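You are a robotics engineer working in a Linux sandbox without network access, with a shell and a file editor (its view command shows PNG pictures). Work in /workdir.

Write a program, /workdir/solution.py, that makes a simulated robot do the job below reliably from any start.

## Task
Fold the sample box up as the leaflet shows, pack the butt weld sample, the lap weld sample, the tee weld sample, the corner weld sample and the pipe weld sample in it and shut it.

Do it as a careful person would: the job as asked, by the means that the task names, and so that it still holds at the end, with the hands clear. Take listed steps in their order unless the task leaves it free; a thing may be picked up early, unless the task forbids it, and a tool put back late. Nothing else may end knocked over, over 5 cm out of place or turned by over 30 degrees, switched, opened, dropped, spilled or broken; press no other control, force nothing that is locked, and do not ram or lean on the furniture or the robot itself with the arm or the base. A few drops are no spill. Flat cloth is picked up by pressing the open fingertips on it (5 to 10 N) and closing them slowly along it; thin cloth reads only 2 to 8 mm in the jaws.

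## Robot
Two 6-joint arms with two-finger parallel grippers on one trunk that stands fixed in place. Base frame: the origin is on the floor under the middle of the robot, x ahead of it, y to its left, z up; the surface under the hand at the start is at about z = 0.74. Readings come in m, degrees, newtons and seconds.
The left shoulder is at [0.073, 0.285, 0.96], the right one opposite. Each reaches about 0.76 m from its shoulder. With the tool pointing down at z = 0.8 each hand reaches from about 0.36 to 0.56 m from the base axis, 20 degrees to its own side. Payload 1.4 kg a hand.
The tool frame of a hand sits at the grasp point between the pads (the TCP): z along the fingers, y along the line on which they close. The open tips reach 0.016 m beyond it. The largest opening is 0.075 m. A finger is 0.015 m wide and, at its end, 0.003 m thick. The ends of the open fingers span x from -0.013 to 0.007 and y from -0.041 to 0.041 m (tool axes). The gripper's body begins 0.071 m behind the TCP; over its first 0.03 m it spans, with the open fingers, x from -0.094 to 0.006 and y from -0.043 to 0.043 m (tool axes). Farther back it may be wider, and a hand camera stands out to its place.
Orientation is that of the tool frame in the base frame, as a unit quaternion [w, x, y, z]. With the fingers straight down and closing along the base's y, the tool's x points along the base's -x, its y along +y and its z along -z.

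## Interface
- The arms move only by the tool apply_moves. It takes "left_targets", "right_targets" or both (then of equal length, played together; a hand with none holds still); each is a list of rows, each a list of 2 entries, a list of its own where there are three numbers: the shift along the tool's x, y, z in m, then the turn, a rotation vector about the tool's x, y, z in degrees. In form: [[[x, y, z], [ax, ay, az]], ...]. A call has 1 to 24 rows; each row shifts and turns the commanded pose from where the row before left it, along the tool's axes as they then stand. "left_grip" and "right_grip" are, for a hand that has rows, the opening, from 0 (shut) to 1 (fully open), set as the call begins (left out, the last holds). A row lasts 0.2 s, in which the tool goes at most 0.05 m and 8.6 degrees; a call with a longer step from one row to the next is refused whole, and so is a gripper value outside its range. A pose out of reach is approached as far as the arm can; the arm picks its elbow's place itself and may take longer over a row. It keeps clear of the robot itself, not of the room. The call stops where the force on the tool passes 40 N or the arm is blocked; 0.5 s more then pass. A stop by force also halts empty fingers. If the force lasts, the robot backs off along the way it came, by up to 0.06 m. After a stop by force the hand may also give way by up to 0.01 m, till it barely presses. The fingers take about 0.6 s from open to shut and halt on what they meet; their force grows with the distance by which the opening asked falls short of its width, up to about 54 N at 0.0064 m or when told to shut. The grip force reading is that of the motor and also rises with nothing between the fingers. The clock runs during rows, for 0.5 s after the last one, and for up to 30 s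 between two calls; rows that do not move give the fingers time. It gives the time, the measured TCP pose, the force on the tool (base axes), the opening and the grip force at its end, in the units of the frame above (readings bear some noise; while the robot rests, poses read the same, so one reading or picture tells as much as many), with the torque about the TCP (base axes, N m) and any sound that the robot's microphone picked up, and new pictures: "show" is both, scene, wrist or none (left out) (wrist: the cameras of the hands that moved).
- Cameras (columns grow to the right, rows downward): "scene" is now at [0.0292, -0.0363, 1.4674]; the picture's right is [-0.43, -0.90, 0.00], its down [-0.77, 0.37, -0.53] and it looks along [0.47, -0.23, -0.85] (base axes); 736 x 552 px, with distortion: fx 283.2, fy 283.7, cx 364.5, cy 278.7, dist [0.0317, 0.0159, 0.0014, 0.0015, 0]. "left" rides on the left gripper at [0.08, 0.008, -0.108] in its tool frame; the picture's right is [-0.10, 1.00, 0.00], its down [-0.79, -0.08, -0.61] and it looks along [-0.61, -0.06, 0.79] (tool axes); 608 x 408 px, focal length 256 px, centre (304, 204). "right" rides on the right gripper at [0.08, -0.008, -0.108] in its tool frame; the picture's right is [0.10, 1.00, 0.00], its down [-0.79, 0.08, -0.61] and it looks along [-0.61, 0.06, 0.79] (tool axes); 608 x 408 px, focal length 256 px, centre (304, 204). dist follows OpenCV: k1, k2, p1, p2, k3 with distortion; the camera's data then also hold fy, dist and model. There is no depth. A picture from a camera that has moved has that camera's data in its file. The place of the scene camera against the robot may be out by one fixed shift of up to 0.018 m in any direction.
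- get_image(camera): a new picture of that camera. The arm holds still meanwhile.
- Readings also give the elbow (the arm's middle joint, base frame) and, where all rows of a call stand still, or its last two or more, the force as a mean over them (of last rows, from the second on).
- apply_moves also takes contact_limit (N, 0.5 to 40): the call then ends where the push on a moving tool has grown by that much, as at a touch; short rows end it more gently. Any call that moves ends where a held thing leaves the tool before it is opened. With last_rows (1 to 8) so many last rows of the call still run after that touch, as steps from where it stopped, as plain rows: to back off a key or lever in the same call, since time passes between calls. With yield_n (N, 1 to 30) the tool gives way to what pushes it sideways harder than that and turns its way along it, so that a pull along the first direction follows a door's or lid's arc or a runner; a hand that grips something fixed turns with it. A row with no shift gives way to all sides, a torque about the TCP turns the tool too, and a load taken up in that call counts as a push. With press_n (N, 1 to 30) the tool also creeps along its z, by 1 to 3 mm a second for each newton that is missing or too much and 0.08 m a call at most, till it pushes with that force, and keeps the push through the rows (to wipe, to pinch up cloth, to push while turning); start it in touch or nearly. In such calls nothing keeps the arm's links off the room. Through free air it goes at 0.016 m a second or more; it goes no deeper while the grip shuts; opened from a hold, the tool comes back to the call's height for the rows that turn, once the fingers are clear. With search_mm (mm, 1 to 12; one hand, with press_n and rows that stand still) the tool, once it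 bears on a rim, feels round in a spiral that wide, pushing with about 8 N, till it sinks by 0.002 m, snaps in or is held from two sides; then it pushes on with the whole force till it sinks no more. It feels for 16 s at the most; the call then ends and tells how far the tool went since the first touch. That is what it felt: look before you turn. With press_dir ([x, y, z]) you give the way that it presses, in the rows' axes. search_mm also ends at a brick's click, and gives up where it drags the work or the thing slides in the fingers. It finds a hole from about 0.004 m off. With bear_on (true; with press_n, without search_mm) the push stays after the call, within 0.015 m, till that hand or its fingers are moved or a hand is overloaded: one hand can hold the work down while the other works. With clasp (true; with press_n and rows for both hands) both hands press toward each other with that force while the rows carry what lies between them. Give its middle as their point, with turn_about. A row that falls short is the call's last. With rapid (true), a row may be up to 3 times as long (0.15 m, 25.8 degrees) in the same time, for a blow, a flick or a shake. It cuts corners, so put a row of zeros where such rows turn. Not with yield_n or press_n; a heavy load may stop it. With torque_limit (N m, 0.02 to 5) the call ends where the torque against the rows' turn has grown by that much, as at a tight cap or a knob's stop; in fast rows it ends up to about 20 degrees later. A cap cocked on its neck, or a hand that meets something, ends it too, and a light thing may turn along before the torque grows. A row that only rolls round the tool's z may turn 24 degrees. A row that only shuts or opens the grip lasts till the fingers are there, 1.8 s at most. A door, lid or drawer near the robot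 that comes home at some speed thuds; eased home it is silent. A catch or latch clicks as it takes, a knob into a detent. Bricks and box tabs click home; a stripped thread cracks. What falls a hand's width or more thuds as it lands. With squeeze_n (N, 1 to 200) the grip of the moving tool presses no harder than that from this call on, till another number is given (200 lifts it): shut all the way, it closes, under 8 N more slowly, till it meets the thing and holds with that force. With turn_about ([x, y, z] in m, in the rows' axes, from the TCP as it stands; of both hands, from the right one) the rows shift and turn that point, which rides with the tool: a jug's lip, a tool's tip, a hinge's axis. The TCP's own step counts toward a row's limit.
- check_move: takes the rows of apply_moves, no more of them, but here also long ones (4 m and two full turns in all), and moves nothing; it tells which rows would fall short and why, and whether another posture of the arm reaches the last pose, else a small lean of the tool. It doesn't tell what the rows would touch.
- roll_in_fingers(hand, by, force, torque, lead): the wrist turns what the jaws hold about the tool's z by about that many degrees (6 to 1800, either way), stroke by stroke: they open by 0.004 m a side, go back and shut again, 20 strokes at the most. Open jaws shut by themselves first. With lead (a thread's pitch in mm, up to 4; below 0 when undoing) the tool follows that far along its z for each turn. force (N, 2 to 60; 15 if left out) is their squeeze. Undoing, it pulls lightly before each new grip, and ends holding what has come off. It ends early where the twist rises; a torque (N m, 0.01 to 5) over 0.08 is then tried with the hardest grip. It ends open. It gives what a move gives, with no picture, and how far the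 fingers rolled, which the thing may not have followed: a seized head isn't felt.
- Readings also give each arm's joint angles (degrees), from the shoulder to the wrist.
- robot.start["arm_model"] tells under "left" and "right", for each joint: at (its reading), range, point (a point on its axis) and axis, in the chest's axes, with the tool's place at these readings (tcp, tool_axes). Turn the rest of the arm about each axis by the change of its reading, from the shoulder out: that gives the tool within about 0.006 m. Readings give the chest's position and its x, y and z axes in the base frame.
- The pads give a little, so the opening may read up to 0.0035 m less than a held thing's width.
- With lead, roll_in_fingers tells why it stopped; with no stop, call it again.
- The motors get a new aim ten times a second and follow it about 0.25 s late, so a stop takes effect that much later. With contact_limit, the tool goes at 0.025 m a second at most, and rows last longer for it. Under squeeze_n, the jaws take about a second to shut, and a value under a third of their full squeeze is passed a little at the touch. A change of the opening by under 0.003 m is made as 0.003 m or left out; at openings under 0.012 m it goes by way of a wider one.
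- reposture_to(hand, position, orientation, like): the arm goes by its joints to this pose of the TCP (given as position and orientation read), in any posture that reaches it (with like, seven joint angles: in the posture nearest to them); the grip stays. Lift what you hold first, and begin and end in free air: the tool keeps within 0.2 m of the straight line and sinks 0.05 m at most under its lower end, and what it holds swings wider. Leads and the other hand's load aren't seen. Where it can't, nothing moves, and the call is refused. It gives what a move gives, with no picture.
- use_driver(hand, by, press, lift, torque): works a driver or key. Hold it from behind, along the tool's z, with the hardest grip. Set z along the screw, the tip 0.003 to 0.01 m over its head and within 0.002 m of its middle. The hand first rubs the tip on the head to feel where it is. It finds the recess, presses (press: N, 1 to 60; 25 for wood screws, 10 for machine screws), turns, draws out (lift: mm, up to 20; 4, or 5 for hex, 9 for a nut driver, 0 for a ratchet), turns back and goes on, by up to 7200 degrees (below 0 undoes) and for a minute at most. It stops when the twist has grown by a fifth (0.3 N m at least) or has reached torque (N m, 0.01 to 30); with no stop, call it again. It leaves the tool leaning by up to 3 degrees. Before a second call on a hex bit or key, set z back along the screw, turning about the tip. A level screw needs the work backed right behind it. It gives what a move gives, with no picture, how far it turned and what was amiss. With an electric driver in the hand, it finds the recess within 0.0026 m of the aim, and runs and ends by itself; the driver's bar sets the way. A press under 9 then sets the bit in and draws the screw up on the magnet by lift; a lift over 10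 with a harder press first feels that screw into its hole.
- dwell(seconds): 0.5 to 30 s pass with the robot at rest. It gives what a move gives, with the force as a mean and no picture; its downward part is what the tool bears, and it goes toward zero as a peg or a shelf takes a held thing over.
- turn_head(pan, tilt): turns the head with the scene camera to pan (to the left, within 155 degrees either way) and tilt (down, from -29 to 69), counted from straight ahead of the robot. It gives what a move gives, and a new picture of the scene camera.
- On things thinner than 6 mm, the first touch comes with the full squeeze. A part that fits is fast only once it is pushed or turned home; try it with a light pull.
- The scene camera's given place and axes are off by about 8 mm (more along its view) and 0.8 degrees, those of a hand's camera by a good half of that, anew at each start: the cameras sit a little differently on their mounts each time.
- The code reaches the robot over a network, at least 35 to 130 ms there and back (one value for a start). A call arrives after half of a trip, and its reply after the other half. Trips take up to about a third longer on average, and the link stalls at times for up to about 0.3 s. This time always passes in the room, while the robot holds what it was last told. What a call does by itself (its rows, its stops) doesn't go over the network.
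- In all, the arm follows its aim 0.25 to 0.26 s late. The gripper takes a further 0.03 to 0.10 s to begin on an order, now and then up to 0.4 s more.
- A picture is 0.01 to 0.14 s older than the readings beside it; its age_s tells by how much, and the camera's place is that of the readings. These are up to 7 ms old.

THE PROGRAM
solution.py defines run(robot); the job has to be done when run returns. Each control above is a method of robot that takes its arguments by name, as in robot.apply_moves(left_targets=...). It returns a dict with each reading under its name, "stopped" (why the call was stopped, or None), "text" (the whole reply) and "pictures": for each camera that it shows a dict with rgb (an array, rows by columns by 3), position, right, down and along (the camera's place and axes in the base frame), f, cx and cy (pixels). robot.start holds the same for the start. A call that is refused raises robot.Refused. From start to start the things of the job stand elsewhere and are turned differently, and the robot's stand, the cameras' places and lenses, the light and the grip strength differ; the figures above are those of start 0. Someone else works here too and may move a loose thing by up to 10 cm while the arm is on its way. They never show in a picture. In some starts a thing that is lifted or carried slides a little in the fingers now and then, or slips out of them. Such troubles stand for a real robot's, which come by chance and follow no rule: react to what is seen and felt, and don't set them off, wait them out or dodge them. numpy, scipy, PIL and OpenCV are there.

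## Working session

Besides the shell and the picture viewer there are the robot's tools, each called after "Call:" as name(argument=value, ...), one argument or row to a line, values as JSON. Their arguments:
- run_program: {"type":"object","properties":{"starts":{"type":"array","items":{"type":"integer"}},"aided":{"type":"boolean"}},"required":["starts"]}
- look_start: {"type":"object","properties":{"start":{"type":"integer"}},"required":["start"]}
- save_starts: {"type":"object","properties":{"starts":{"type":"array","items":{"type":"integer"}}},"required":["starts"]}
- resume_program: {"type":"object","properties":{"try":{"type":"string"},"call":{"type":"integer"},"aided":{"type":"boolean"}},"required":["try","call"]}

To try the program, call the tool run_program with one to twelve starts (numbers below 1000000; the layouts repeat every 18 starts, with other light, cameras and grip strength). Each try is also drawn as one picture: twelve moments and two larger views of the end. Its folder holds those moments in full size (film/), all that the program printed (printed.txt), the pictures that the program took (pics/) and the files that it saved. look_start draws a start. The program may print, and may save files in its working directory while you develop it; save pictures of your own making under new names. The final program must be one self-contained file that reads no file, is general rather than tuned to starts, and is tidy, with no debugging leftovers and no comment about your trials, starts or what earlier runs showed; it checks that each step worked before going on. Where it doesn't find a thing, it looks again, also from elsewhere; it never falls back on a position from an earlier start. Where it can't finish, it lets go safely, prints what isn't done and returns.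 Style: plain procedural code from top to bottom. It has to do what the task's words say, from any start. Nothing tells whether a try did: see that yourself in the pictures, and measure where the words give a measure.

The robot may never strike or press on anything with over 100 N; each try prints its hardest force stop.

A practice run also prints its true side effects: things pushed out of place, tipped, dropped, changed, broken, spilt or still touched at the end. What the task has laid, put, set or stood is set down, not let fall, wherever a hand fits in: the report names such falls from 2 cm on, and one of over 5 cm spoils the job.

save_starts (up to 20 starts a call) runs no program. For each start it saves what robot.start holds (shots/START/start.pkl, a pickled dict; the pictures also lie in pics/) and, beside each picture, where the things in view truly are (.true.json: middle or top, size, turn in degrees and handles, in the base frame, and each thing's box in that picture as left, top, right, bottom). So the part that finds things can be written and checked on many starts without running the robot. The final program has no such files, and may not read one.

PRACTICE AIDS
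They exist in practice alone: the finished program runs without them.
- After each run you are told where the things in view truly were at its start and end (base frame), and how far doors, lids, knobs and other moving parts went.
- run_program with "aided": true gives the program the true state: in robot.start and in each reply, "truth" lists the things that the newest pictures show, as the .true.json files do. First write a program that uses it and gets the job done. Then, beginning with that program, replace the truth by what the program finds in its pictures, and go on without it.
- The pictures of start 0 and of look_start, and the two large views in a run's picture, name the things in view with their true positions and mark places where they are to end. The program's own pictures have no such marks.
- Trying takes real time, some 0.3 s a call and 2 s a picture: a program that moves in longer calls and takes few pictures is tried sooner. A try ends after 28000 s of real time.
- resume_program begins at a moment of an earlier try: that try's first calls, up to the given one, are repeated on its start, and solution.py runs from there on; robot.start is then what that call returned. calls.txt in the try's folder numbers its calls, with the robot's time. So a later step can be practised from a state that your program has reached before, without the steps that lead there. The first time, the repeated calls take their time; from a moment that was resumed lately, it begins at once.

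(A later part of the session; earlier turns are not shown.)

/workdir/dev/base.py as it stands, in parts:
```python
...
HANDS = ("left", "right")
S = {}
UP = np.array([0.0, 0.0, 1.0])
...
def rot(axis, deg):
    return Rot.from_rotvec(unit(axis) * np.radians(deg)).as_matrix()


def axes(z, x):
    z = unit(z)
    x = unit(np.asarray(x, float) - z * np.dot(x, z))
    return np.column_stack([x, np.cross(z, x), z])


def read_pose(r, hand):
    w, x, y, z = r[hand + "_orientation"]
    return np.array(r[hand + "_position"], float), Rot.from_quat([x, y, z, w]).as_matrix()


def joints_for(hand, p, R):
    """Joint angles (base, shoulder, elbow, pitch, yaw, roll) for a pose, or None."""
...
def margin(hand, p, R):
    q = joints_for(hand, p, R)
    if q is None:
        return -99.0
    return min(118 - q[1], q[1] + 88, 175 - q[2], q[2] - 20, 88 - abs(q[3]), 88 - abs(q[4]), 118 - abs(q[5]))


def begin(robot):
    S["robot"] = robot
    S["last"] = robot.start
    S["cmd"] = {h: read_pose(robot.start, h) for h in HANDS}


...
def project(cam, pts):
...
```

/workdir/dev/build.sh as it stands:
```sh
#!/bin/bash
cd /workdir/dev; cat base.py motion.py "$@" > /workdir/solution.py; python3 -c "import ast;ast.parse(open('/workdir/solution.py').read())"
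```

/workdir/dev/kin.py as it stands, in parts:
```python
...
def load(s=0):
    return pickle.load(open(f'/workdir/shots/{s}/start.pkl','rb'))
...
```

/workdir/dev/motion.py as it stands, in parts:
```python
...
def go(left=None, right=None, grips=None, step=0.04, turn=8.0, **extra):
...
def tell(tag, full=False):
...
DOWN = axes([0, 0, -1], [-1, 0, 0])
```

```bash
cd /workdir/runs/002_start0; ls -R . | head -70; cat calls.txt; head -c 3000 printed.txt
```

```text
.:
calls.txt
film
film.png
pics
printed.txt
solution.py

./film:
00_0s.png
01_6s.png
02_6s.png
03_11s.png
04_11s.png
05_15s.png
06_15s.png
07_16s.png
08_16s.png
09_20s.png
10_20s.png
11_20s.png

./pics:
000_left.json
000_left.png
000_right.json
000_right.png
000_scene.json
000_scene.png
003_right.json
003_right.png
004_right.json
004_right.png
006_right.json
006_right.png
008_scene.json
008_scene.png
012_left.json
012_left.png
012_scene.json
012_scene.png
013_left.json
013_left.png
013_scene.json
013_scene.png
015_right.json
015_right.png
015_scene.json
015_scene.png
1 0.1 s check_move
2 2.6 s apply_moves
3 4.4 s apply_moves
4 5.6 s apply_moves
5 7.0 s apply_moves
6 9.3 s apply_moves
7 10.7 s turn_head
8 11.5 s apply_moves
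9 12.3 s apply_moves
10 13.0 s apply_moves
11 15.0 s apply_moves
12 16.2 s apply_moves
13 18.0 s apply_moves
14 20.4 s apply_moves
['Refused', 'start']
{'stopped': None, 'text': 'every row is in reach', 'every row is in reach': '', 'truth': [{'name': 'sample box', 'centre': [0.34, -0.038, 0.741], 'size': [0.183, 0.148, 0.003], 'yaw': 155.0, 'tilt': 0, 'foot_top_z': [0.74, 0.743]}, {'name': 'butt weld sample', 'centre': [0.723, -0.484, 0.748], 'size': [0.028, 0.05, 0.016], 'yaw': -42.0, 'tilt': 0, 'foot_top_z': [0.74, 0.756]}, {'name': 'sample box inside', 'top': [0.34, -0.04, 0.743], 'size': [0.156, 0.111], 'yaw': 155.0}, {'name': 'lap weld sample', 'centre': [0.331, -0.57, 0.748], 'size': [0.036, 0.048, 0.016], 'yaw': -30.0, 'tilt': 0, 'foot_top_z': [0.74, 0.756]}, {'name': 'tee weld sample', 'centre': [0.303, -0.447, 0.752], 'size': [0.05, 0.036, 0.024], 'yaw': -143.0, 'tilt': 0, 'foot_top_z': [0.74, 0.764]}, {'name': 'corner weld sample', 'centre': [0.612, -0.419, 0.752], 'size': [0.05, 0.028, 0.024], 'yaw': 144.0, 'tilt': 0, 'foot_top_z': [0.74, 0.764]}, {'name': 'pipe weld sample', 'centre': [0.527, -0.523, 0.762], 'size': [0.034, 0.034, 0.024], 'yaw': -166.0, 'tilt': 0, 'foot_top_z': [0.75, 0.774]}, {'name': 'sample box right side', 'centre': [0.234, 0.012, 0.741], 'moves': 'turns', 'axis': [0.43, 0.9, 0.0], 'pivot': [0.258, 0.001, 0.741], 'now': -0.0, 'shut_open': [90.0, 0.0]}, {'name': 'sample box right back ear', 'centre': [0.191, -0.078, 0.741], 'handles': [[0.185, -0.101, 0.741]], 'moves': 'turns', 'axis': [-0.9, 0.43, 0.0], 'pivot': [0.203, -0.052, 0.741], 'now': 0.0, 'shut_open': [90.0, 0.0]}, {'name': 'sample box back wall', 'centre': [0.297, -0.129, 0.741], 'moves': 'turns', 'axis': [-0.9, 0.43, 0.0], 'pivot': [0.309, -0.105, 0.741], 'now': -0.0, 'shut_open':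 [90.0, 0.0]}, {'name': 'sample box right front ear', 'centre': [0.276, 0.102, 0.741], 'handles': [[0.29, 0.121, 0.741]], 'moves': 'turns', 'axis': [0.9, -0.43, 0.0], 'pivot': [0.263, 0.076, 0.741], 'now': -0.0, 'shut_open': [90.0, 0.0]}, {'name': 'sample box front wall', 'centre': [0.383, 0.053, 0.741], 'moves': 'turns', 'axis': [0.9, -0.43, 0.0], 'pivot': [0.372, 0.029, 0.741], 'now': -0.0, 'shut_open': [90.0, 0.0]}, {'name': 'sample box wall top', 'centre': [0.396, 0.08, 0.741], 'moves': 'turns', 'axis': [0.9, -0.43, 0.0], 'pivot': [0.395, 0.077, 0.741], 'now': -0.0, 'shut_open': [90.0, 0.0]}, {'name': 'sample box inner wall', 'centre': [0.409, 0.106, 0.741], 'handles': [[0.417, 0.123, 0.741]], 'moves': 'turns', 'axis': [0.9, -0.43, 0.0], 'pivot': [0.398, 0.083, 0.741], 'now': -0.0, 'shut_open': [90.0, 0.0]}, {'name': 'sample box left side', 'centre': [0.447, -0.089, 0.741], 'moves': 'turns', 'axis': [-0.43, -0.9, 0.0], 'pivot': [0.423, -0.077, 0.741], 'now': -0.0, 'shut_open': [90.0, 0.0]}, {'name': 'sample box right lid wing', 'centre': [0.158, -0.173, 0.741], 'handles': [[0.138, -0.177, 0.741]], 'moves': 'turns', 'axis': [0.43, 0.9, 0.0], 'pivot': [0.178, -0.179, 0.741], 'now': 0.0, 'shut_open': [90.0, 0.0]}], 'pictures': {}}
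[a] t=2.6 stop=None
   l p=[0.294  0.3468 0.9498] err=[-6.  -3.2 -0.2] rot=
```

```bash
cd /workdir/runs/002_start0; python3 -c "
import cv2,numpy as np
a=[cv2.imread(f'pics/{n}.png')[::-1,::-1] for n in ['004_right','006_right']]
cv2.imwrite('/workdir/v/a.png',cv2.resize(np.vstack(a),None,fx=2,fy=2,interpolation=cv2.INTER_CUBIC))
a=[cv2.imread(f'pics/{n}.png') for n in ['008_scene','013_scene']]
b=[cv2.imread(f'pics/{n}.png') for n in ['012_left','015_right']]
b=[cv2.resize(x,(736,494)) for x in b]
cv2.imwrite('/workdir/v/b.png',np.vstack([np.hstack(a),np.hstack(b)]))
"
```

```text
(no output)
```

View /workdir/v/a.png

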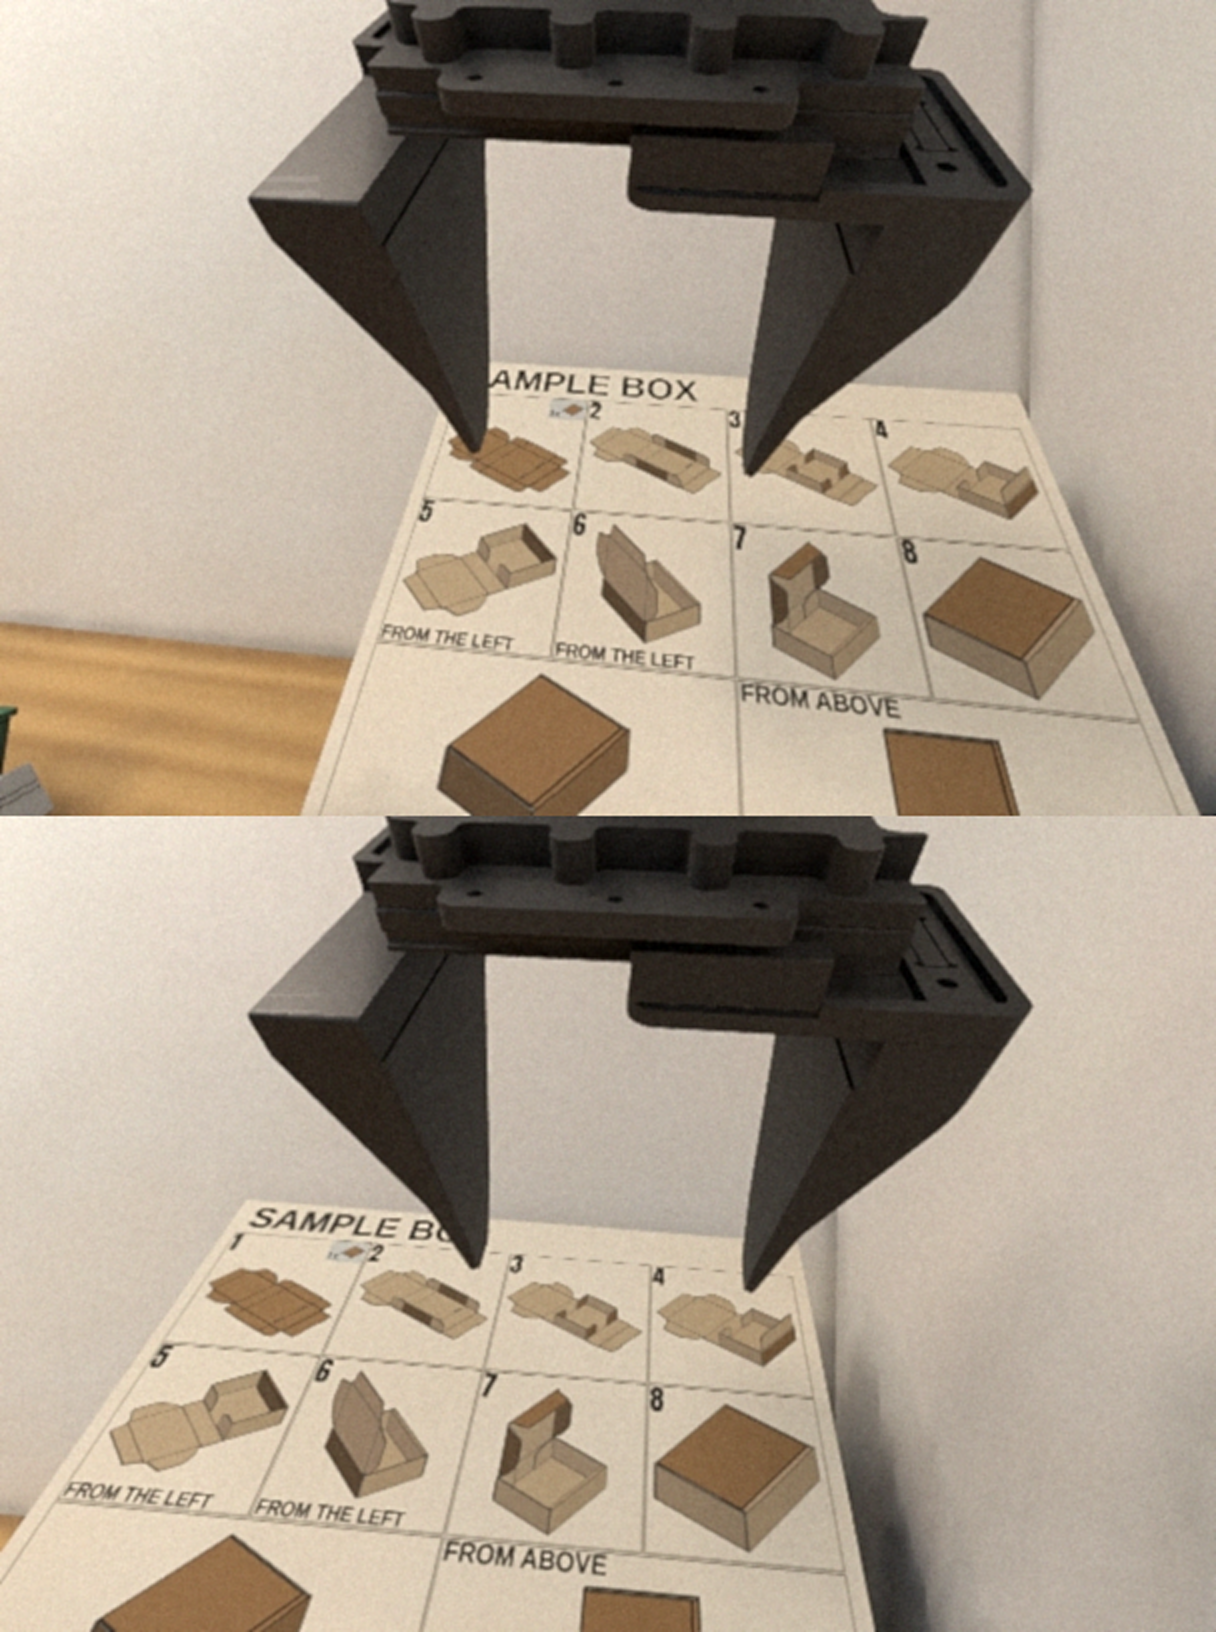

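View /workdir/v/b.png

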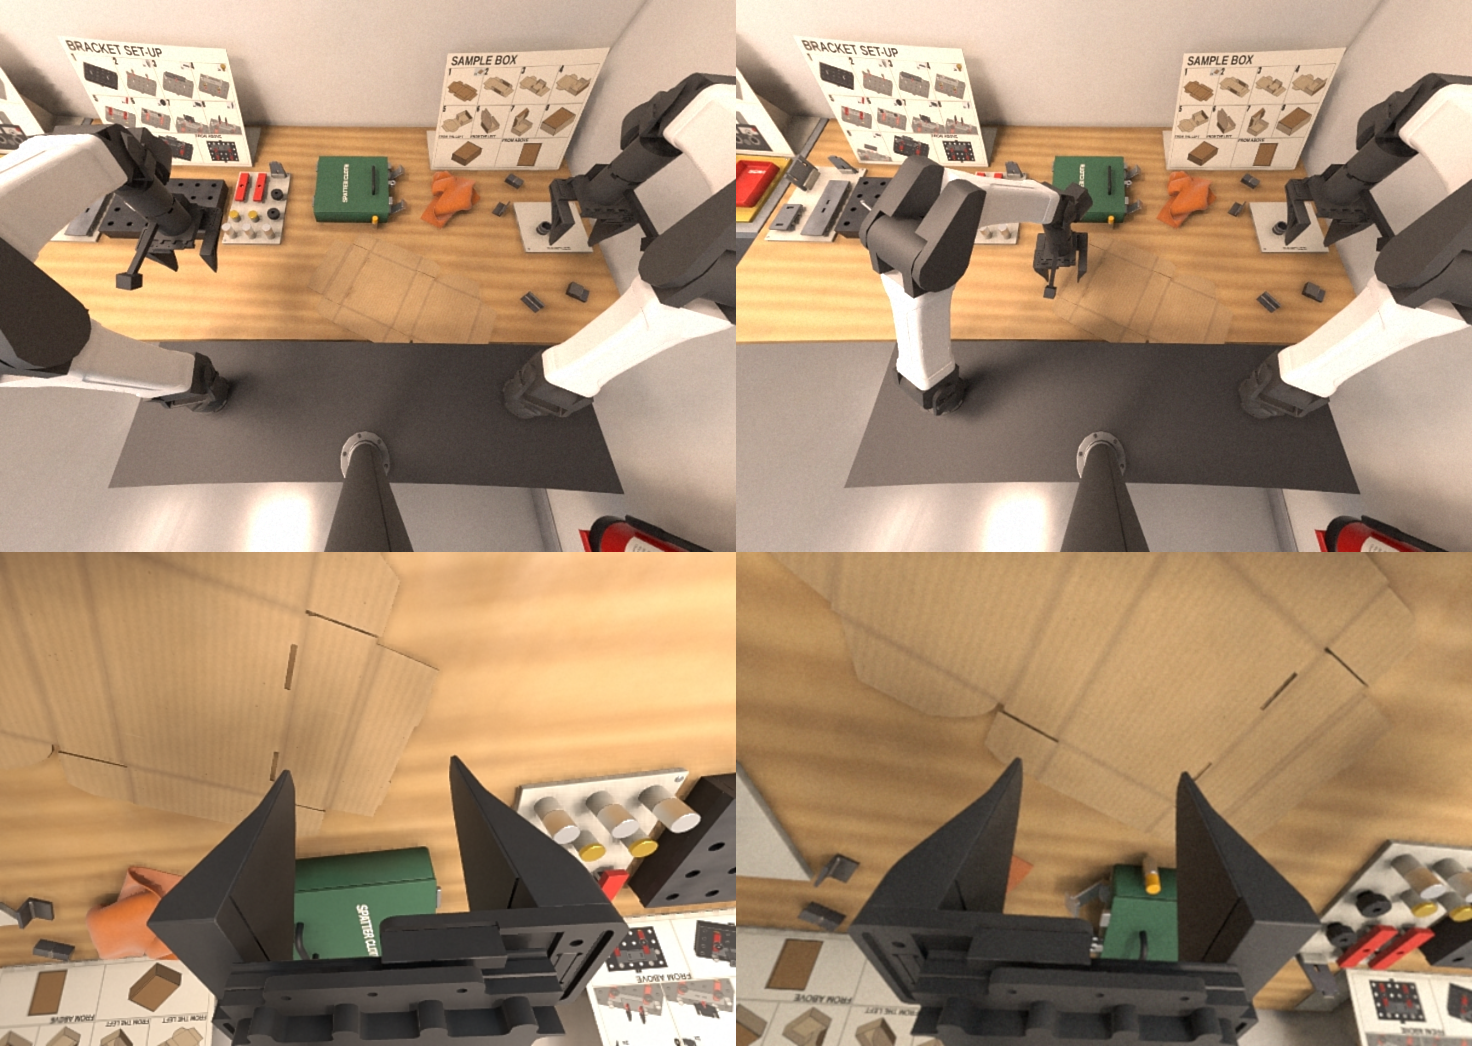

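```bash
cd /workdir/dev; cat > e2.py <<'EOF'


def run(robot):
    begin(robot)
    import pickle
    out=[]
    go(right=([0.3,-0.4,0.97],DOWN))
    robot.turn_head(pan=0,tilt=55)
    cam=robot.get_image(camera='scene')['pictures']['scene']
    c=cam['position']+0.27*cam['along']
    for name,R,g in [('a',axes([0,-1,0],cam['down']),1),('b',axes([0,-1,0],cam['down']),0),('c',axes([0,-1,0],cam['along']),0),('d',axes([0,-1,0],cam['along']),1),('e',axes([0,-1,0],-cam['along']),1),('f',axes([0,-1,0],-cam['along']),0)]:
        p=c+np.array([0,-0.03,0])
        print(name,joints_for('left',p,R))
        if name=='a': go(left=([0.35,0.1,1.05],axes([0.3,-1,-0.5],[-0.3,0,-1])))
        if name=='e': go(left=(p,axes([0,-1,0],cam['down'])))
        go(left=(p,R),grips={'left':g}); r=go(left=(p,R),show='both'); tell(name)
        out.append({k:v for k,v in r.items()})
    pickle.dump(out,open('grip.pkl','wb'))
EOF
./build.sh e2.py
```

```text
(no output)
```

Call:
run_program(
  starts=[13],
)

```text
start 13: the program ran to its end; ended at 24 s after 17 calls; force stops 0; side effects: none; picture: runs/003_start13/film.png
truly, at the start (base frame, m): sample box middle [0.356, 0.071, 0.742], turned -170.0 degrees; butt weld sample middle [0.47, -0.175, 0.751], turned 29.0 degrees; sample box inside top [0.356, 0.07, 0.743], turned -170.0 degrees; lap weld sample middle [0.323, -0.249, 0.75], turned -47.0 degrees; tee weld sample middle [0.386, -0.347, 0.758], turned 1.0 degrees; corner weld sample middle [0.508, -0.43, 0.762], turned 93.0 degrees; pipe weld sample middle [0.613, -0.311, 0.752], turned 141.0 degrees; sample box lid flap middle [0.405, -0.212, 0.741], turned to -0.0 degrees (shut 90.0, open 0.0); sample box right side middle [0.239, 0.051, 0.742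], turned to 0.1 degrees (shut 90.0, open 0.0); sample box right back ear middle [0.257, -0.048, 0.742], turned to 0.0 degrees (shut 90.0, open 0.0); sample box back wall middle [0.373, -0.028, 0.742], turned to -0.2 degrees (shut 90.0, open 0.0); sample box right front ear middle [0.222, 0.149, 0.742], turned to 0.5 degrees (shut 90.0, open 0.0); sample box right lid wing middle [0.285, -0.144, 0.742], turned to 0.3 degrees (shut 90.0, open 0.0); sample box lid middle [0.389, -0.122, 0.741], turned to 0.2 degrees (shut 90.0, open 0.0); sample box front wall middle [0.338, 0.17, 0.742], turned to -0.0 degrees (shut 90.0, open 0.0); sample box wall top middle [0.333, 0.2, 0.742], turned to 0.0 degrees (shut 90.0, open 0.0)
truly, at the end (base frame, m): sample box middle [0.356, 0.071, 0.742], turned -170.0 degrees; butt weld sample middle [0.47, -0.175, 0.751], turned 29.0 degrees; sample box inside top [0.356, 0.07, 0.743], turned -170.0 degrees; lap weld sample middle [0.323, -0.249, 0.75], turned -47.0 degrees; tee weld sample middle [0.386, -0.347, 0.758], turned 1.0 degrees; corner weld sample middle [0.508, -0.43, 0.762], turned 93.0 degrees; pipe weld sample middle [0.613, -0.311, 0.752], turned 141.0 degrees; sample box lid flap middle [0.405, -0.212, 0.741], turned to -0.0 degrees (shut 90.0, open 0.0); sample box right lid wing middle [0.285, -0.144, 0.742], turned to 0.3 degrees (shut 90.0, open 0.0); sample box lid middle [0.389, -0.122, 0.741], turned to 0.2 degrees (shut 90.0, open 0.0); sample box left lid wing middle [0.496, -0.107, 0.742], turned to 0.0 degrees (shut 90.0, open 0.0); sample box right back ear middle [0.257, -0.048, 0.742], turned to 0.0 degrees (shut 90.0, open 0.0); sample box back wall middle [0.373, -0.028, 0.742], turned to -0.2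 degrees (shut 90.0, open 0.0)
truly, parts that move: sample box lid flap turns from 90 (shut) to 0 (open) degrees: -0 at the start, -0 to -0 on the way, -0 at the end; sample box right side turns from 90 (shut) to 0 (open) degrees: 0.1 at the start, 0.1 to 0.1 on the way, 0.1 at the end; sample box right back ear turns from 90 (shut) to 0 (open) degrees: 0 at the start, 0 to 0 on the way, 0 at the end; sample box back wall turns from 90 (shut) to 0 (open) degrees: -0.2 at the start, -0.2 to -0.2 on the way, -0.2 at the end; sample box right front ear turns from 90 (shut) to 0 (open) degrees: 0.5 at the start, 0.5 to 0.5 on the way, 0.5 at the end; sample box right lid wing turns from 90 (shut) to 0 (open) degrees: 0.3 at the start, 0.3 to 0.3 on the way, 0.3 at the end; sample box lid turns from 90 (shut) to 0 (open) degrees: 0.2 at the start, 0.2 to 0.2 on the way, 0.2 at the end; sample box front wall turns from 90 (shut) to 0 (open) degrees: -0 at the start, -0 to -0 on the way, -0 at the end
a [-43.2712 -21.6922 109.0537   2.6385 -46.7288 -54.9512]
[a] t=8.4 stop=None
   l p=[ 0.1983 -0.0319  1.2377] err=[  0.7  -2.2 -13.6] rot=[ 2.2  1.7 -0.5] F=[-0.1, -0.3, -0.8] w=0.075 m=41
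   r p=[ 0.3057 -0.4019  0.9657] err=[ 5.7 -1.9 -4.3] rot=[ 0.2 -0.5 -0.5] F=[1.2, -0.7, 0.4] w=0.075 m=15
b [-43.2712 -21.6922 109.0537   2.6385 -46.7288 -54.9512]
[b] t=10.4 stop=None
   l p=[ 0.1986 -0.0322  1.2385] err=[  1.   -2.5 -12.8] rot=[ 2.2  1.8 -0.2] F=[0.9, 0.5, -1.3] w=0.0 m=41
   r p=[ 0.3056 -0.4017  0.9659] err=[ 5.6 -1.7 -4.1] rot=[ 0.2 -0.5 -0.5] F=[1.8, 0.4, -0.1] w=0.075 m=15
c [-55.5039 -29.1694 110.3751   8.7943 -34.4961  35.0488]
[c] t=14.3 stop=None
   l p=[ 0.1995 -0.0313  1.2548] err=[ 1.9 -1.6  3.5] rot=[-0.5  0.4 -0.4] F=[1.3, -0.9, 1.3] w=0.0 m=54
   r p=[ 0.3049 -0.4019  0.9659] err=[ 4.9 -1.9 -4.1] rot=[ 0.2 -0.3 -0.5] F=[1.4, 0.1, 0.2] w=0.075 m=15
d [-55.5039 -29.1694 110.3751   8.7943 -34.4961  35.0488]
[d] t=16.3 stop=None
   l p=[ 0.1996 -0.0314  1.2547] err=[ 2.  -1.7  3.4] rot=[-0.4  0.2 -0.3] F=[0.0, -0.1, 0.2] w=0.075 m=54
   r p=[ 0.3048 -0.4019  0.9659] err=[ 4.8 -1.9 -4.1] rot=[ 0.2 -0.3 -0.5] F=[0.6, -0.2, 0.7] w=0.075 m=15
e [ -45.1022  -25.8096  125.5773   -9.7677  -44.8978 -144.9512]
[e] t=22.4 stop=None
   l p=[ 0.2    -0.032   1.2503] err=[ 2.4 -2.3 -1. ] rot=[  1.1 -26.6  -0.2] F=[1.1, -1.2, -0.3] w=0.075 m=-27
   r p=[ 0.3046 -0.4018  0.9659] err=[ 4.6 -1.8 -4.1] rot=[ 0.2 -0.3 -0.5] F=[0.6, 0.0, -0.3] w=0.075 m=15
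f [ -45.1022  -25.8096  125.5773   -9.7677  -44.8978 -144.9512]
[f] t=24.4 stop=None
   l p=[ 0.1998 -0.0321  1.2501] err=[ 2.2 -2.4 -1.2] rot=[  1.1 -26.5  -0.1] F=[0.7, -1.0, 0.5] w=0.0 m=-27
   r p=[ 0.3045 -0.4018  0.9659] err=[ 4.5 -1.8 -4.1] rot=[ 0.2 -0.3 -0.5] F=[0.8, 0.6, -0.5] w=0.075 m=15
```

```bash
cd /workdir/runs/003_start13; ls; cat > /workdir/dev/t.py <<'EOF'
import sys; sys.path.insert(0,'/workdir/dev')
from base import *
import pickle
o=pickle.load(open('grip.pkl','rb'))
ims=[]
for r in o[:4]:
    cam=r['pictures']['scene']; im=cv2.resize(cam['rgb'][:,:,::-1],None,fx=2,fy=2,interpolation=cv2.INTER_CUBIC)
    im=(255*(im/255.)**0.6).astype(np.uint8)
    p,R=read_pose(r,'left')
    for a in np.arange(-0.1,0.101,0.02):
      for z in np.arange(-0.16,0.021,0.02):
        q=p+R@(np.array([a,0,z]) if len(ims)<2 else np.array([0,a,z]))
        u=project(cam,q)[0]*2+0.5
        cv2.circle(im,tuple(np.round(u).astype(int)),2,(0,0,255) if abs(a)<1e-6 or abs(z)<1e-6 else (0,255,0),-1)
    ims.append(im[200:900,250:1000])
cv2.imwrite('/workdir/v/a.png',np.vstack([np.hstack(ims[:2]),np.hstack(ims[2:])]))
EOF
python3 /workdir/dev/t.py
```

```text
calls.txt
film
film.png
grip.pkl
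pics
printed.txt
solution.py
```

View /workdir/v/a.png

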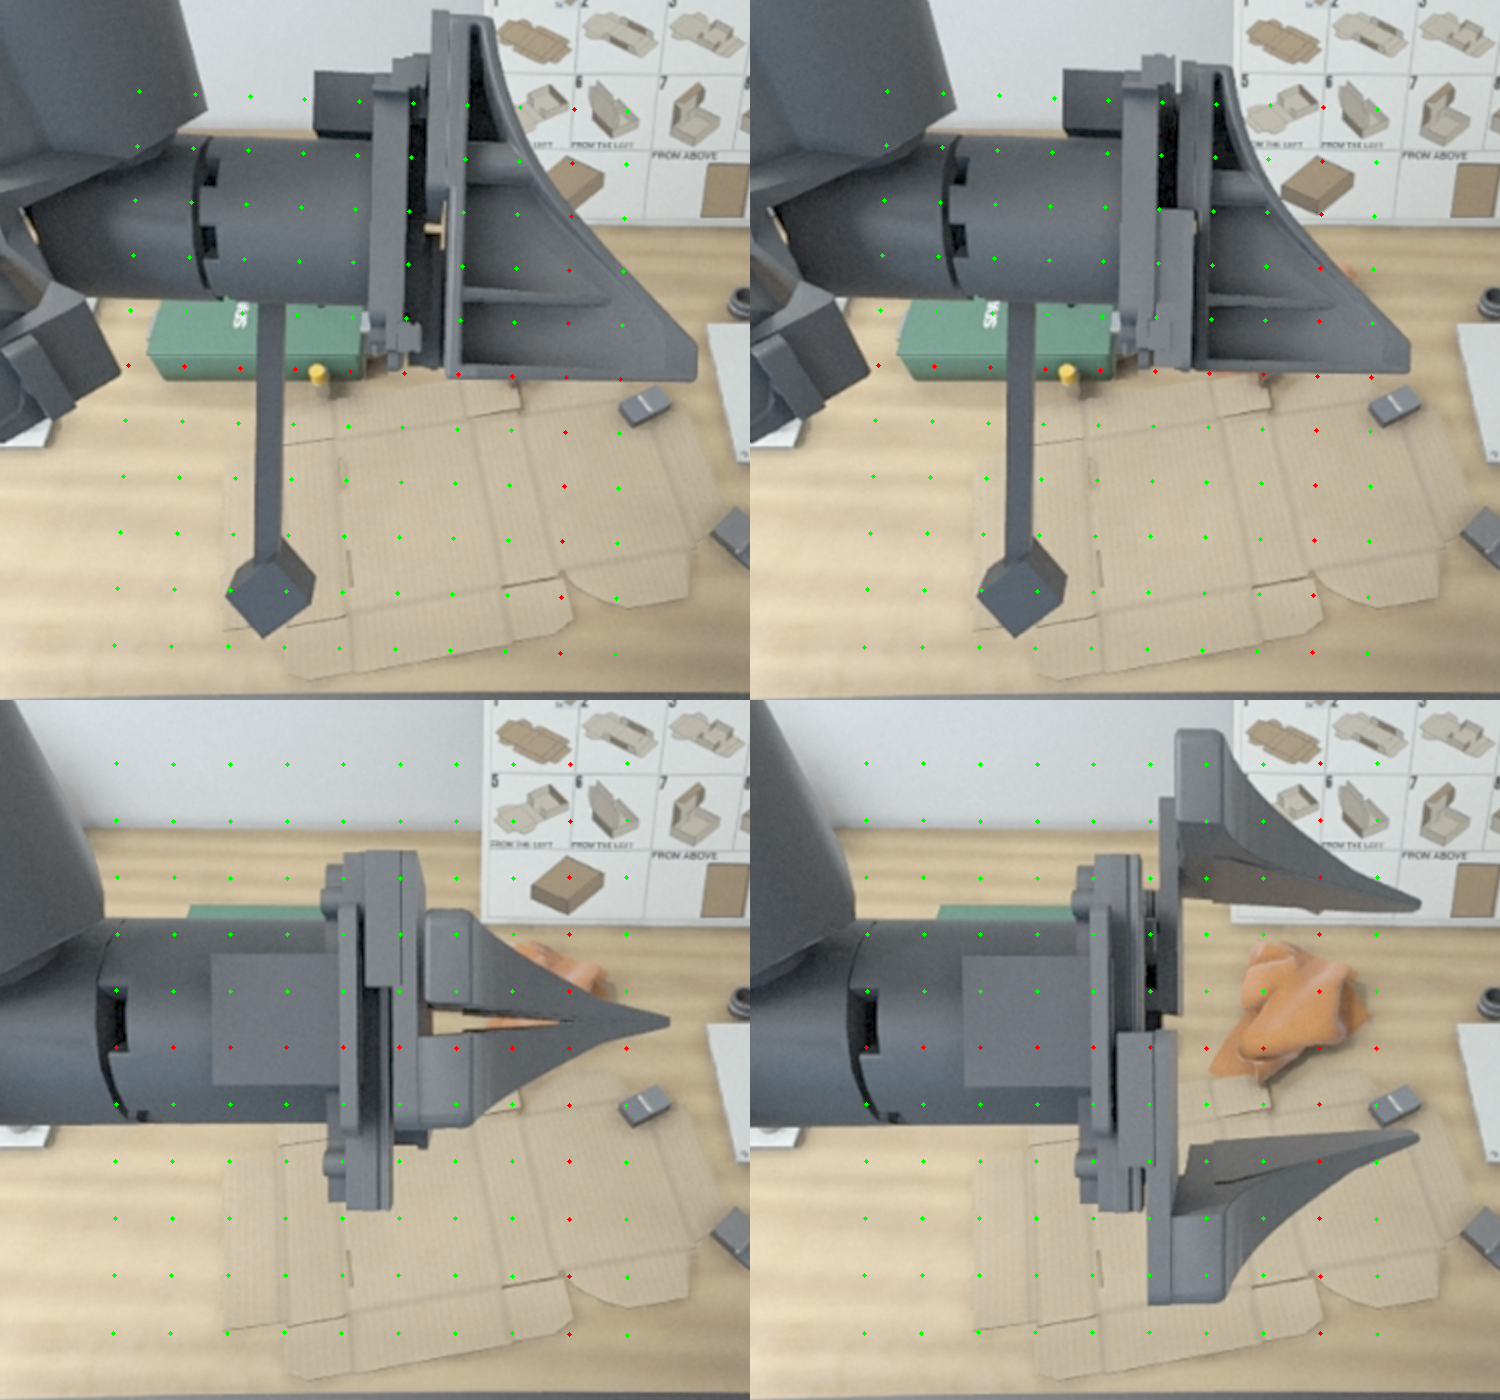

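```bash
cd /workdir/dev; cat > aid.py <<'EOF'


def things():
    return {t["name"].replace("sample box ", ""): t for t in S["last"].get("truth", [])}


def true_frame():
    t = things()["sample box"]
    return np.array([t["centre"][0], t["centre"][1], 0.74]), rot(UP, t["yaw"] - 180)


def state(tag, hands=HANDS):
    r = S["last"]
    T = things()
    out = f"[{tag}] t={r['time_s']}" + (f" STOP={r['stopped']}" if r['stopped'] else "")
    if "sample box" in T:
        b = T["sample box"]
        out += f" box={b['centre']} yaw={b['yaw']} tilt={b['tilt']} |"
    out += " ".join(f" {''.join(w[0] for w in n.split()) if n!='lid' else 'lid'}={t['now']:.0f}" for n, t in sorted(T.items()) if "now" in t)
    for line in r["text"].split("\n"):
        if not line.startswith(("time_s", "left_", "right_", "chest", "head")):
            out += " || " + line
    o, B = S["frame"]
    for h in hands:
        p, R = read_pose(r, h)
        cp, cR = S["cmd"][h]
        tip = B.T @ (p + R @ TIP - o)
        ctip = B.T @ (cp + cR @ TIP - o)
        out += f"\n      {h[0]} tip={np.round(tip * 1000, 1)} cmd={np.round(ctip * 1000)} rot={np.round(B.T @ np.degrees(Rot.from_matrix(R @ cR.T).as_rotvec()), 1)} F={np.round(B.T @ r[h + '_wrist_force'], 1)} w={r[h + '_width']} m={margin(h, cp, cR):.0f}"
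    print(out)


TIP = np.array([0.0, 0.0, 0.016])


def at(tip, z, x):
    o, B = S["frame"]
    R = B @ axes(z, x)
    return o + B @ np.asarray(tip, float) - R @ TIP, R


def sd(a):
    return np.sin(np.radians(a))


def cd(a):
    return np.cos(np.radians(a))
EOF
cat > e3.py <<'EOF'


def run(robot):
    begin(robot)
    S['frame']=true_frame()
    D=[0,0,-1]
    Z=[sd(25),0,-cd(25)]
    go(left=at([-0.06,0.05,0.16],D,[0,1,0]), right=at([0,-0.17,0.1],D,[-1,-1,0]),grips={'left':0,'right':0}); state('a')
    go(right=at([0,-0.17,0.02],D,[-1,-1,0]),left=at([-0.17,0.02,0.04],Z,[0,1,0]),show='both'); state('b')
    for z in (0.01,0.0,-0.01,-0.02,-0.03):
        go(right=at([0,-0.17,z],D,[-1,-1,0]),step=0.005); state('r',['right'])
    for z in (0.01,0.0,-0.005,-0.01):
        go(left=at([-0.17,0.02,z],Z,[0,1,0]),step=0.005); state('l',['left'])
    for u in (-0.15,-0.14,-0.13,-0.12):
        go(left=at([u,0.02,-0.01],Z,[0,1,0]),step=0.005); state('l',['left'])
    go(left=S['cmd']['left'],show='both')
    for z in (0.0,0.01,0.02,0.03):
        go(left=at([-0.12,0.02,z],Z,[0,1,0]),step=0.005); state('l',['left'])
    go(left=S['cmd']['left'],show='both')
EOF
./build.sh aid.py e3.py
```

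```text
(no output)
```

Call:
run_program(
  starts=[5],
  aided=true,
)

```text
start 5: the program ran to its end; ended at 25 s after 21 calls; force stops 0; side effects: lab box lid is still touched; picture: runs/004_start5/film.png
truly, at the start (base frame, m): sample box middle [0.352, 0.164, 0.741], turned 179.0 degrees; butt weld sample middle [0.638, -0.233, 0.748], turned 99.0 degrees; sample box inside top [0.352, 0.162, 0.743], turned 179.0 degrees; lap weld sample middle [0.554, -0.157, 0.748], turned -141.0 degrees; tee weld sample middle [0.33, -0.225, 0.752], turned 53.0 degrees; corner weld sample middle [0.39, -0.376, 0.759], turned -164.0 degrees; pipe weld sample middle [0.68, -0.306, 0.752], turned 179.0 degrees; sample box right back ear middle [0.232, 0.066, 0.741], turned to 0.0 degrees (shut 90.0, open 0.0); sample box right lid wing middle [0.242, -0.034, 0.741], turned to 0.0 degrees (shut 90.0, open 0.0); sample box back wall middle [0.35, 0.063, 0.741], turned to -0.0 degrees (shut 90.0, open 0.0); sample box lid middle [0.349, -0.032, 0.741], turned to 0.0 degrees (shut 90.0, open 0.0); sample box right side middle [0.234, 0.166, 0.741], turned to -0.0 degrees (shut 90.0, open 0.0); sample box lid flap middle [0.348, -0.123, 0.741], turned to 0.0 degrees (shut 90.0, open 0.0); sample box left back ear middle [0.468, 0.062, 0.741], turned to 0.0 degrees (shut 90.0, open 0.0); sample box left lid wing middle [0.456, -0.037, 0.741], turned to 0.0 degrees (shut 90.0, open 0.0); sample box right front ear middle [0.235, 0.266, 0.741], turned to -0.0 degrees (shut 90.0, open 0.0)
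truly, at the end (base frame, m): sample box middle [0.352, 0.164, 0.742], turned 179.0 degrees; butt weld sample middle [0.638, -0.233, 0.748], turned 99.0 degrees; sample box inside top [0.352, 0.162, 0.743], turned 179.0 degrees; corner weld sample middle [0.39, -0.376, 0.759], turned -164.0 degrees; pipe weld sample middle [0.68, -0.306, 0.752], turned 179.0 degrees; sample box lid middle [0.349, -0.032, 0.741], turned to 0.0 degrees (shut 90.0, open 0.0); sample box back wall middle [0.35, 0.063, 0.741], turned to -0.0 degrees (shut 90.0, open 0.0); sample box right side middle [0.234, 0.166, 0.741], turned to 0.0 degrees (shut 90.0, open 0.0); sample box right lid wing middle [0.242, -0.034, 0.741], turned to 0.1 degrees (shut 90.0, open 0.0); sample box left lid wing middle [0.456, -0.037, 0.741], turned to 0.0 degrees (shut 90.0, open 0.0); sample box right front ear middle [0.235, 0.266, 0.741], turned to -0.0 degrees (shut 90.0, open 0.0); sample box lid flap middle [0.348, -0.123, 0.741], turned to 0.0 degrees (shut 90.0, open 0.0); sample box right back ear middle [0.232, 0.066, 0.742], turned to 0.0 degrees (shut 90.0, open 0.0); sample box left back ear middle [0.468, 0.062, 0.742], turned to 0.0 degrees (shut 90.0, open 0.0); sample box front wall middle [0.353, 0.265, 0.742], turned to -0.0 degrees (shut 90.0, open 0.0); sample box wall top middle [0.354, 0.294, 0.742], turned to 0.0 degrees (shut 90.0, open 0.0)
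truly, parts that move: sample box right back ear turns from 90 (shut) to 0 (open) degrees: 0 at the start, 0 to 0 on the way, 0 at the end; sample box right lid wing turns from 90 (shut) to 0 (open) degrees: 0 at the start, 0 to 0.1 on the way, 0.1 at the end; sample box back wall turns from 90 (shut) to 0 (open) degrees: -0 at the start, -0 to -0 on the way, -0 at the end; sample box lid turns from 90 (shut) to 0 (open) degrees: 0 at the start, 0 to 0 on the way, 0 at the end; sample box right side turns from 90 (shut) to 0 (open) degrees: -0 at the start, -0 to -0 on the way, 0 at the end; sample box lid flap turns from 90 (shut) to 0 (open) degrees: 0 at the start, 0 to 0 on the way, 0 at the end; sample box left back ear turns from 90 (shut) to 0 (open) degrees: 0 at the start, 0 to 0 on the way, 0 at the end; sample box left lid wing turns from 90 (shut) to 0 (open) degrees: 0 at the start, 0 to 0 on the way, 0 at the end
.0]
      l tip=[-144.8   25.4   66.8] cmd=[-170.   20.  -10.] rot=[-0.5  5.9 -0.4] F=[ 0.7 -0.4  0.6] w=0.0 m=11
[l] t=15.3 box=[0.352, 0.164, 0.741] yaw=179.0 tilt=0 | bw=-0  fw=-0  lbe=0  llw=0  lid=0  lf=0  rbe=0  rfe=-0  rlw=0  rs=0 || left joints allow a turn about the tool's z of: [0.0, -180.0]
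      l tip=[-132.2   34.3   61. ] cmd=[-150.   20.  -10.] rot=[0.7 5.9 0.4] F=[-1.4  0.9 -0.3] w=0.0 m=12
[l] t=16.3 box=[0.352, 0.164, 0.742] yaw=179.0 tilt=0 | bw=-0  fw=-0  lbe=0  llw=0  lid=0  lf=0  rbe=0  rfe=-0  rlw=0  rs=0 || left joints allow a turn about the tool's z of: [10.0, -180.0]
      l tip=[-119.9   33.5   61.5] cmd=[-140.   20.  -10.] rot=[0.8 5.4 0.5] F=[-1.1  0.6  0.1] w=0.0 m=12
[l] t=17.5 box=[0.352, 0.164, 0.742] yaw=179.0 tilt=0 | bw=-0  fw=-0  lbe=0  llw=0  lid=0  lf=0  rbe=0  rfe=-0  rlw=0  rs=0 || left joints allow a turn about the tool's z of: [20.0, -180.0]
      l tip=[-110.    33.3   61.3] cmd=[-130.   20.  -10.] rot=[0.8 5.4 0.5] F=[-0.1  0.1  0.3] w=0.0 m=13
[l] t=18.7 box=[0.352, 0.164, 0.742] yaw=179.0 tilt=0 | bw=-0  fw=-0  lbe=0  llw=0  lid=0  lf=0  rbe=0  rfe=-0  rlw=0  rs=0 || left joints allow a turn about the tool's z of: [20.0, -180.0]
      l tip=[-101.4   33.5   60.1] cmd=[-120.   20.  -10.] rot=[0.8 5.5 0.5] F=[-1.1  0.3  0.1] w=0.0 m=14
[l] t=20.6 box=[0.352, 0.164, 0.742] yaw=179.0 tilt=0 | bw=-0  fw=-0  lbe=0  llw=0  lid=0  lf=0  rbe=0  rfe=-0  rlw=0  rs=0  wt=0 || left joints allow a turn about the tool's z of: [30.0, -180.0]
      l tip=[-97.5  31.6  65.1] cmd=[-120.   20.    0.] rot=[0.8 5.5 0.4] F=[-0.7  0.2 -1.4] w=0.0 m=14
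[l] t=21.8 box=[0.352, 0.164, 0.742] yaw=179.0 tilt=0 | bw=-0  fw=-0  lbe=0  llw=0  lid=0  lf=0  rbe=0  rfe=-0  rlw=0  rs=0  wt=0 || left joints allow a turn about the tool's z of: [40.0, -180.0]
      l tip=[-96.7  31.8  74.9] cmd=[-120.   20.   10.] rot=[0.8 5.5 0.3] F=[-0.5  0.5 -0.6] w=0.0 m=14
[l] t=23.0 box=[0.352, 0.164, 0.742] yaw=179.0 tilt=0 | bw=-0  fw=-0  lbe=0  llw=0  lid=0  lf=0  rbe=0  rfe=0  rlw=0  rs=0  wt=0 || left joints allow a turn about the tool's z of: [70.0, -180.0]
      l tip=[-95.7  32.1  84.5] cmd=[-120.   20.   20.] rot=[0.8 5.5 0.3] F=[ 0.2  0.  -0.9] w=0.0 m=15
[l] t=24.2 box=[0.352, 0.164, 0.742] yaw=179.0 tilt=0 | bw=-0  fw=-0  lbe=0  llw=0  lid=0  lf=0  rbe=0  rfe=-0  rlw=0  rs=0  wt=0 || left joints allow a turn about the tool's z of: [70.0, -180.0]
      l tip=[-94.4  30.7  94.2] cmd=[-120.   20.   30.] rot=[0.8 5.5 0.3] F=[-0.   0.2 -0.3] w=0.0 m=16
```

```bash
cd /workdir/runs/004_start5; head -30 printed.txt | cut -c1-330
```

```text
[a] t=3.0 box=[0.352, 0.164, 0.741] yaw=179.0 tilt=0 | bw=-0  lbe=0  llw=0  lid=0  lf=0  rbe=0  rfe=-0  rlw=0  rs=-0 || left joints allow a turn about the tool's z of: [50.0, -190.0] || right joints allow a turn about the tool's z of: [120.0, -60.0]
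      l tip=[-61.7  51.  160.2] cmd=[-60.  50. 160.] rot=[1.  0.7 3.3] F=[0.7 0.3 0.8] w=0.0 m=27
      r tip=[  -5.7 -173.3  104.1] cmd=[  -0. -170.  100.] rot=[ 0.3  0.8 -1.5] F=[-2.  -1.4  0. ] w=0.0 m=23
[b] t=4.5 box=[0.352, 0.164, 0.741] yaw=179.0 tilt=0 | bw=-0  fw=-0  lbe=0  llw=0  lid=0  lf=0  rbe=0  rfe=-0  rlw=0  rs=-0 || left hand out of reach, approached as far as the arm can: row 5 (row 5: the arm would meet the robot's body; short by 0.034 m and 5.0 degrees) || left joints allow a turn about the tool's z of: [0.0, -30
      l tip=[-146.3   26.7   66.7] cmd=[-170.   20.   40.] rot=[ 0.   6.4 -1. ] F=[ 0.5 -0.1 -0.1] w=0.0 m=14
      r tip=[   0.8 -169.    31.5] cmd=[  -0. -170.   20.] rot=[ 0.8  0.1 -0.6] F=[-0.6  0.3  0.4] w=0.0 m=37
[r] t=5.8 box=[0.352, 0.164, 0.741] yaw=179.0 tilt=0 | bw=-0  fw=-0  lbe=0  llw=0  lid=0  lf=0  rbe=0  rfe=-0  rlw=0  rs=-0 || right joints allow a turn about the tool's z of: [120.0, -120.0]
      r tip=[   3.2 -165.1   22.9] cmd=[  -0. -170.   10.] rot=[ 1.3 -0.4 -0.5] F=[0.1 0.9 1.2] w=0.0 m=38
[r] t=6.9 box=[0.352, 0.164, 0.741] yaw=179.0 tilt=0 | bw=-0  fw=-0  lbe=0  llw=0  lid=0  lf=0  rbe=0  rfe=-0  rlw=0  rs=-0 || right joints allow a turn about the tool's z of: [120.0, -120.0]
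      r tip=[   2.8 -165.    13.4] cmd=[  -0. -170.    0.] rot=[ 1.4 -0.5 -0.4] F=[ 1.3 -0.8  1.2] w=0.0 m=40
[r] t=8.1 box=[0.352, 0.164, 0.742] yaw=179.0 tilt=0 | bw=-0  fw=0  lbe=-0  llw=0  lid=0  lf=0  rbe=0  rfe=0  rlw=0  rs=-0 || right joints allow a turn about the tool's z of: [120.0, -120.0]
      r tip=[   2.  -165.2    4.2] cmd=[  -0. -170.  -10.] rot=[ 1.2 -0.4 -0.4] F=[-0.4 -0.2  2.3] w=0.0 m=41
[r] t=9.3 box=[0.352, 0.164, 0.741] yaw=179.0 tilt=0 | bw=-0  fw=0  lbe=0  llw=0  lid=0  lf=0  rbe=0  rfe=0  rlw=0  rs=0 || right joints allow a turn about the tool's z of: [120.0, -120.0]
      r tip=[   2.  -165.3    3.7] cmd=[  -0. -170.  -20.] rot=[ 1.2 -0.4 -0.4] F=[ 0.  -0.1  6.3] w=0.0 m=43
[r] t=10.4 box=[0.352, 0.164, 0.741] yaw=179.0 tilt=0 | bw=-0  fw=-0  lbe=0  llw=0  lid=0  lf=0  rbe=0  rfe=0  rlw=0  rs=0 || right joints allow a turn about the tool's z of: [120.0, -120.0]
      r tip=[   2.2 -165.3    3.1] cmd=[  -0. -170.  -30.] rot=[ 1.2 -0.4 -0.4] F=[-0.1 -1.5 11.3] w=0.0 m=44
[l] t=11.2 box=[0.352, 0.164, 0.741] yaw=179.0 tilt=0 | bw=-0  fw=-0  lbe=0  llw=0  lid=0  lf=0  rbe=0  rfe=0  rlw=0  rs=0 || left hand out of reach, approached as far as the arm can: row 1 (row 1: the arm would meet the robot's body; short by 0.004 m and 0.0 degrees) || left joints allow a turn about the tool's z of: [0.0, -30.
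      l tip=[-144.9   25.6   66.9] cmd=[-170.   20.   10.] rot=[-0.5  5.9 -0.4] F=[ 0.9 -0.1  1.1] w=0.0 m=11
[l] t=12.0 box=[0.352, 0.164, 0.741] yaw=179.0 tilt=0 | bw=-0  fw=-0  lbe=0  llw=0  lid=0  lf=0  rbe=0  rfe=-0  rlw=0  rs=0 || left hand out of reach, approached as far as the arm can: row 1 (row 1: the arm would meet the robot's body; short by 0.004 m and 0.0 degrees) || left joints allow a turn about the tool's z of: [0.0, -30
      l tip=[-144.9   25.6   66.9] cmd=[-170.   20.    0.] rot=[-0.4  5.9 -0.4] F=[ 1.7 -0.5 -0.3] w=0.0 m=11
[l] t=13.0 box=[0.352, 0.164, 0.741] yaw=179.0 tilt=0 | bw=-0  fw=-0  lbe=0  llw=0  lid=0  lf=0  rbe=0  rfe=-0  rlw=0  rs=0 || left joints allow a turn about the tool's z of: [0.0, -50.0]
      l tip=[-145.    25.7   66.8] cmd=[-170.   20.   -5.] rot=[-0.4  5.9 -0.4] F=[ 1.  -0.3  0.4] w=0.0 m=11
[l] t=13.8 box=[0.352, 0.164, 0.741] yaw=179.0 tilt=0 | bw=-0  fw=-0  lbe=0  llw=0  lid=0  lf=0  rbe=0  rfe=-0  rlw=0  rs=0 || left hand out of reach, approached as far as the arm can: row 1 (row 1: the arm would meet the robot's body; short by 0.003 m and 0.0 degrees) || left joints allow a turn about the tool's z of: [0.0, -50
      l tip=[-144.8   25.4   66.8] cmd=[-170.   20.  -10.] rot=[-0.5  5.9 -0.4] F=[ 0.7 -0.4  0.6] w=0.0 m=11
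[l] t=15.3 box=[0.352, 0.164, 0.741] yaw=179.0 tilt=0 | bw=-0  fw=-0  lbe=0  llw=0  lid=0  lf=0  rbe=0  rfe=-0  rlw=0  rs=0 || left joints allow a turn about the tool's z of: [0.0, -180.0]
      l tip=[-132.2   34.3   61. ] cmd=[-150.   20.  -10.] rot=[0.7 5.9 0.4] F=[-1.4  0.9 -0.3] w=0.0 m=12
[l] t=16.3 box=[0.352, 0.164, 0.742] yaw=179.0 tilt=0 | bw=-0  fw=-0  lbe=0  llw=0  lid=0  lf=0  rbe=0  rfe=-0  rlw=0  rs=0 || left joints allow a turn about the tool's z of: [10.0, -180.0]
      l tip=[-119.9   33.5   61.5] cmd=[-140.   20.  -10.] rot=[0.8 5.4 0.5] F=[-1.1  0.6  0.1] w=0.0 m=12
[l] t=17.5 box=[0.352, 0.164, 0.742] yaw=179.0 tilt=0 | bw=-0  fw=-0  lbe=0  llw=0  lid=0  lf=0  rbe=0  rfe=-0  rlw=0  rs=0 || left joints allow a turn about the tool's z of: [20.0, -180.0]
      l tip=[-110.    33.3   61.3] cmd=[-130.   20.  -10.] rot=[0.8 5.4 0.5] F=[-0.1  0.1  0.3] w=0.0 m=13
```

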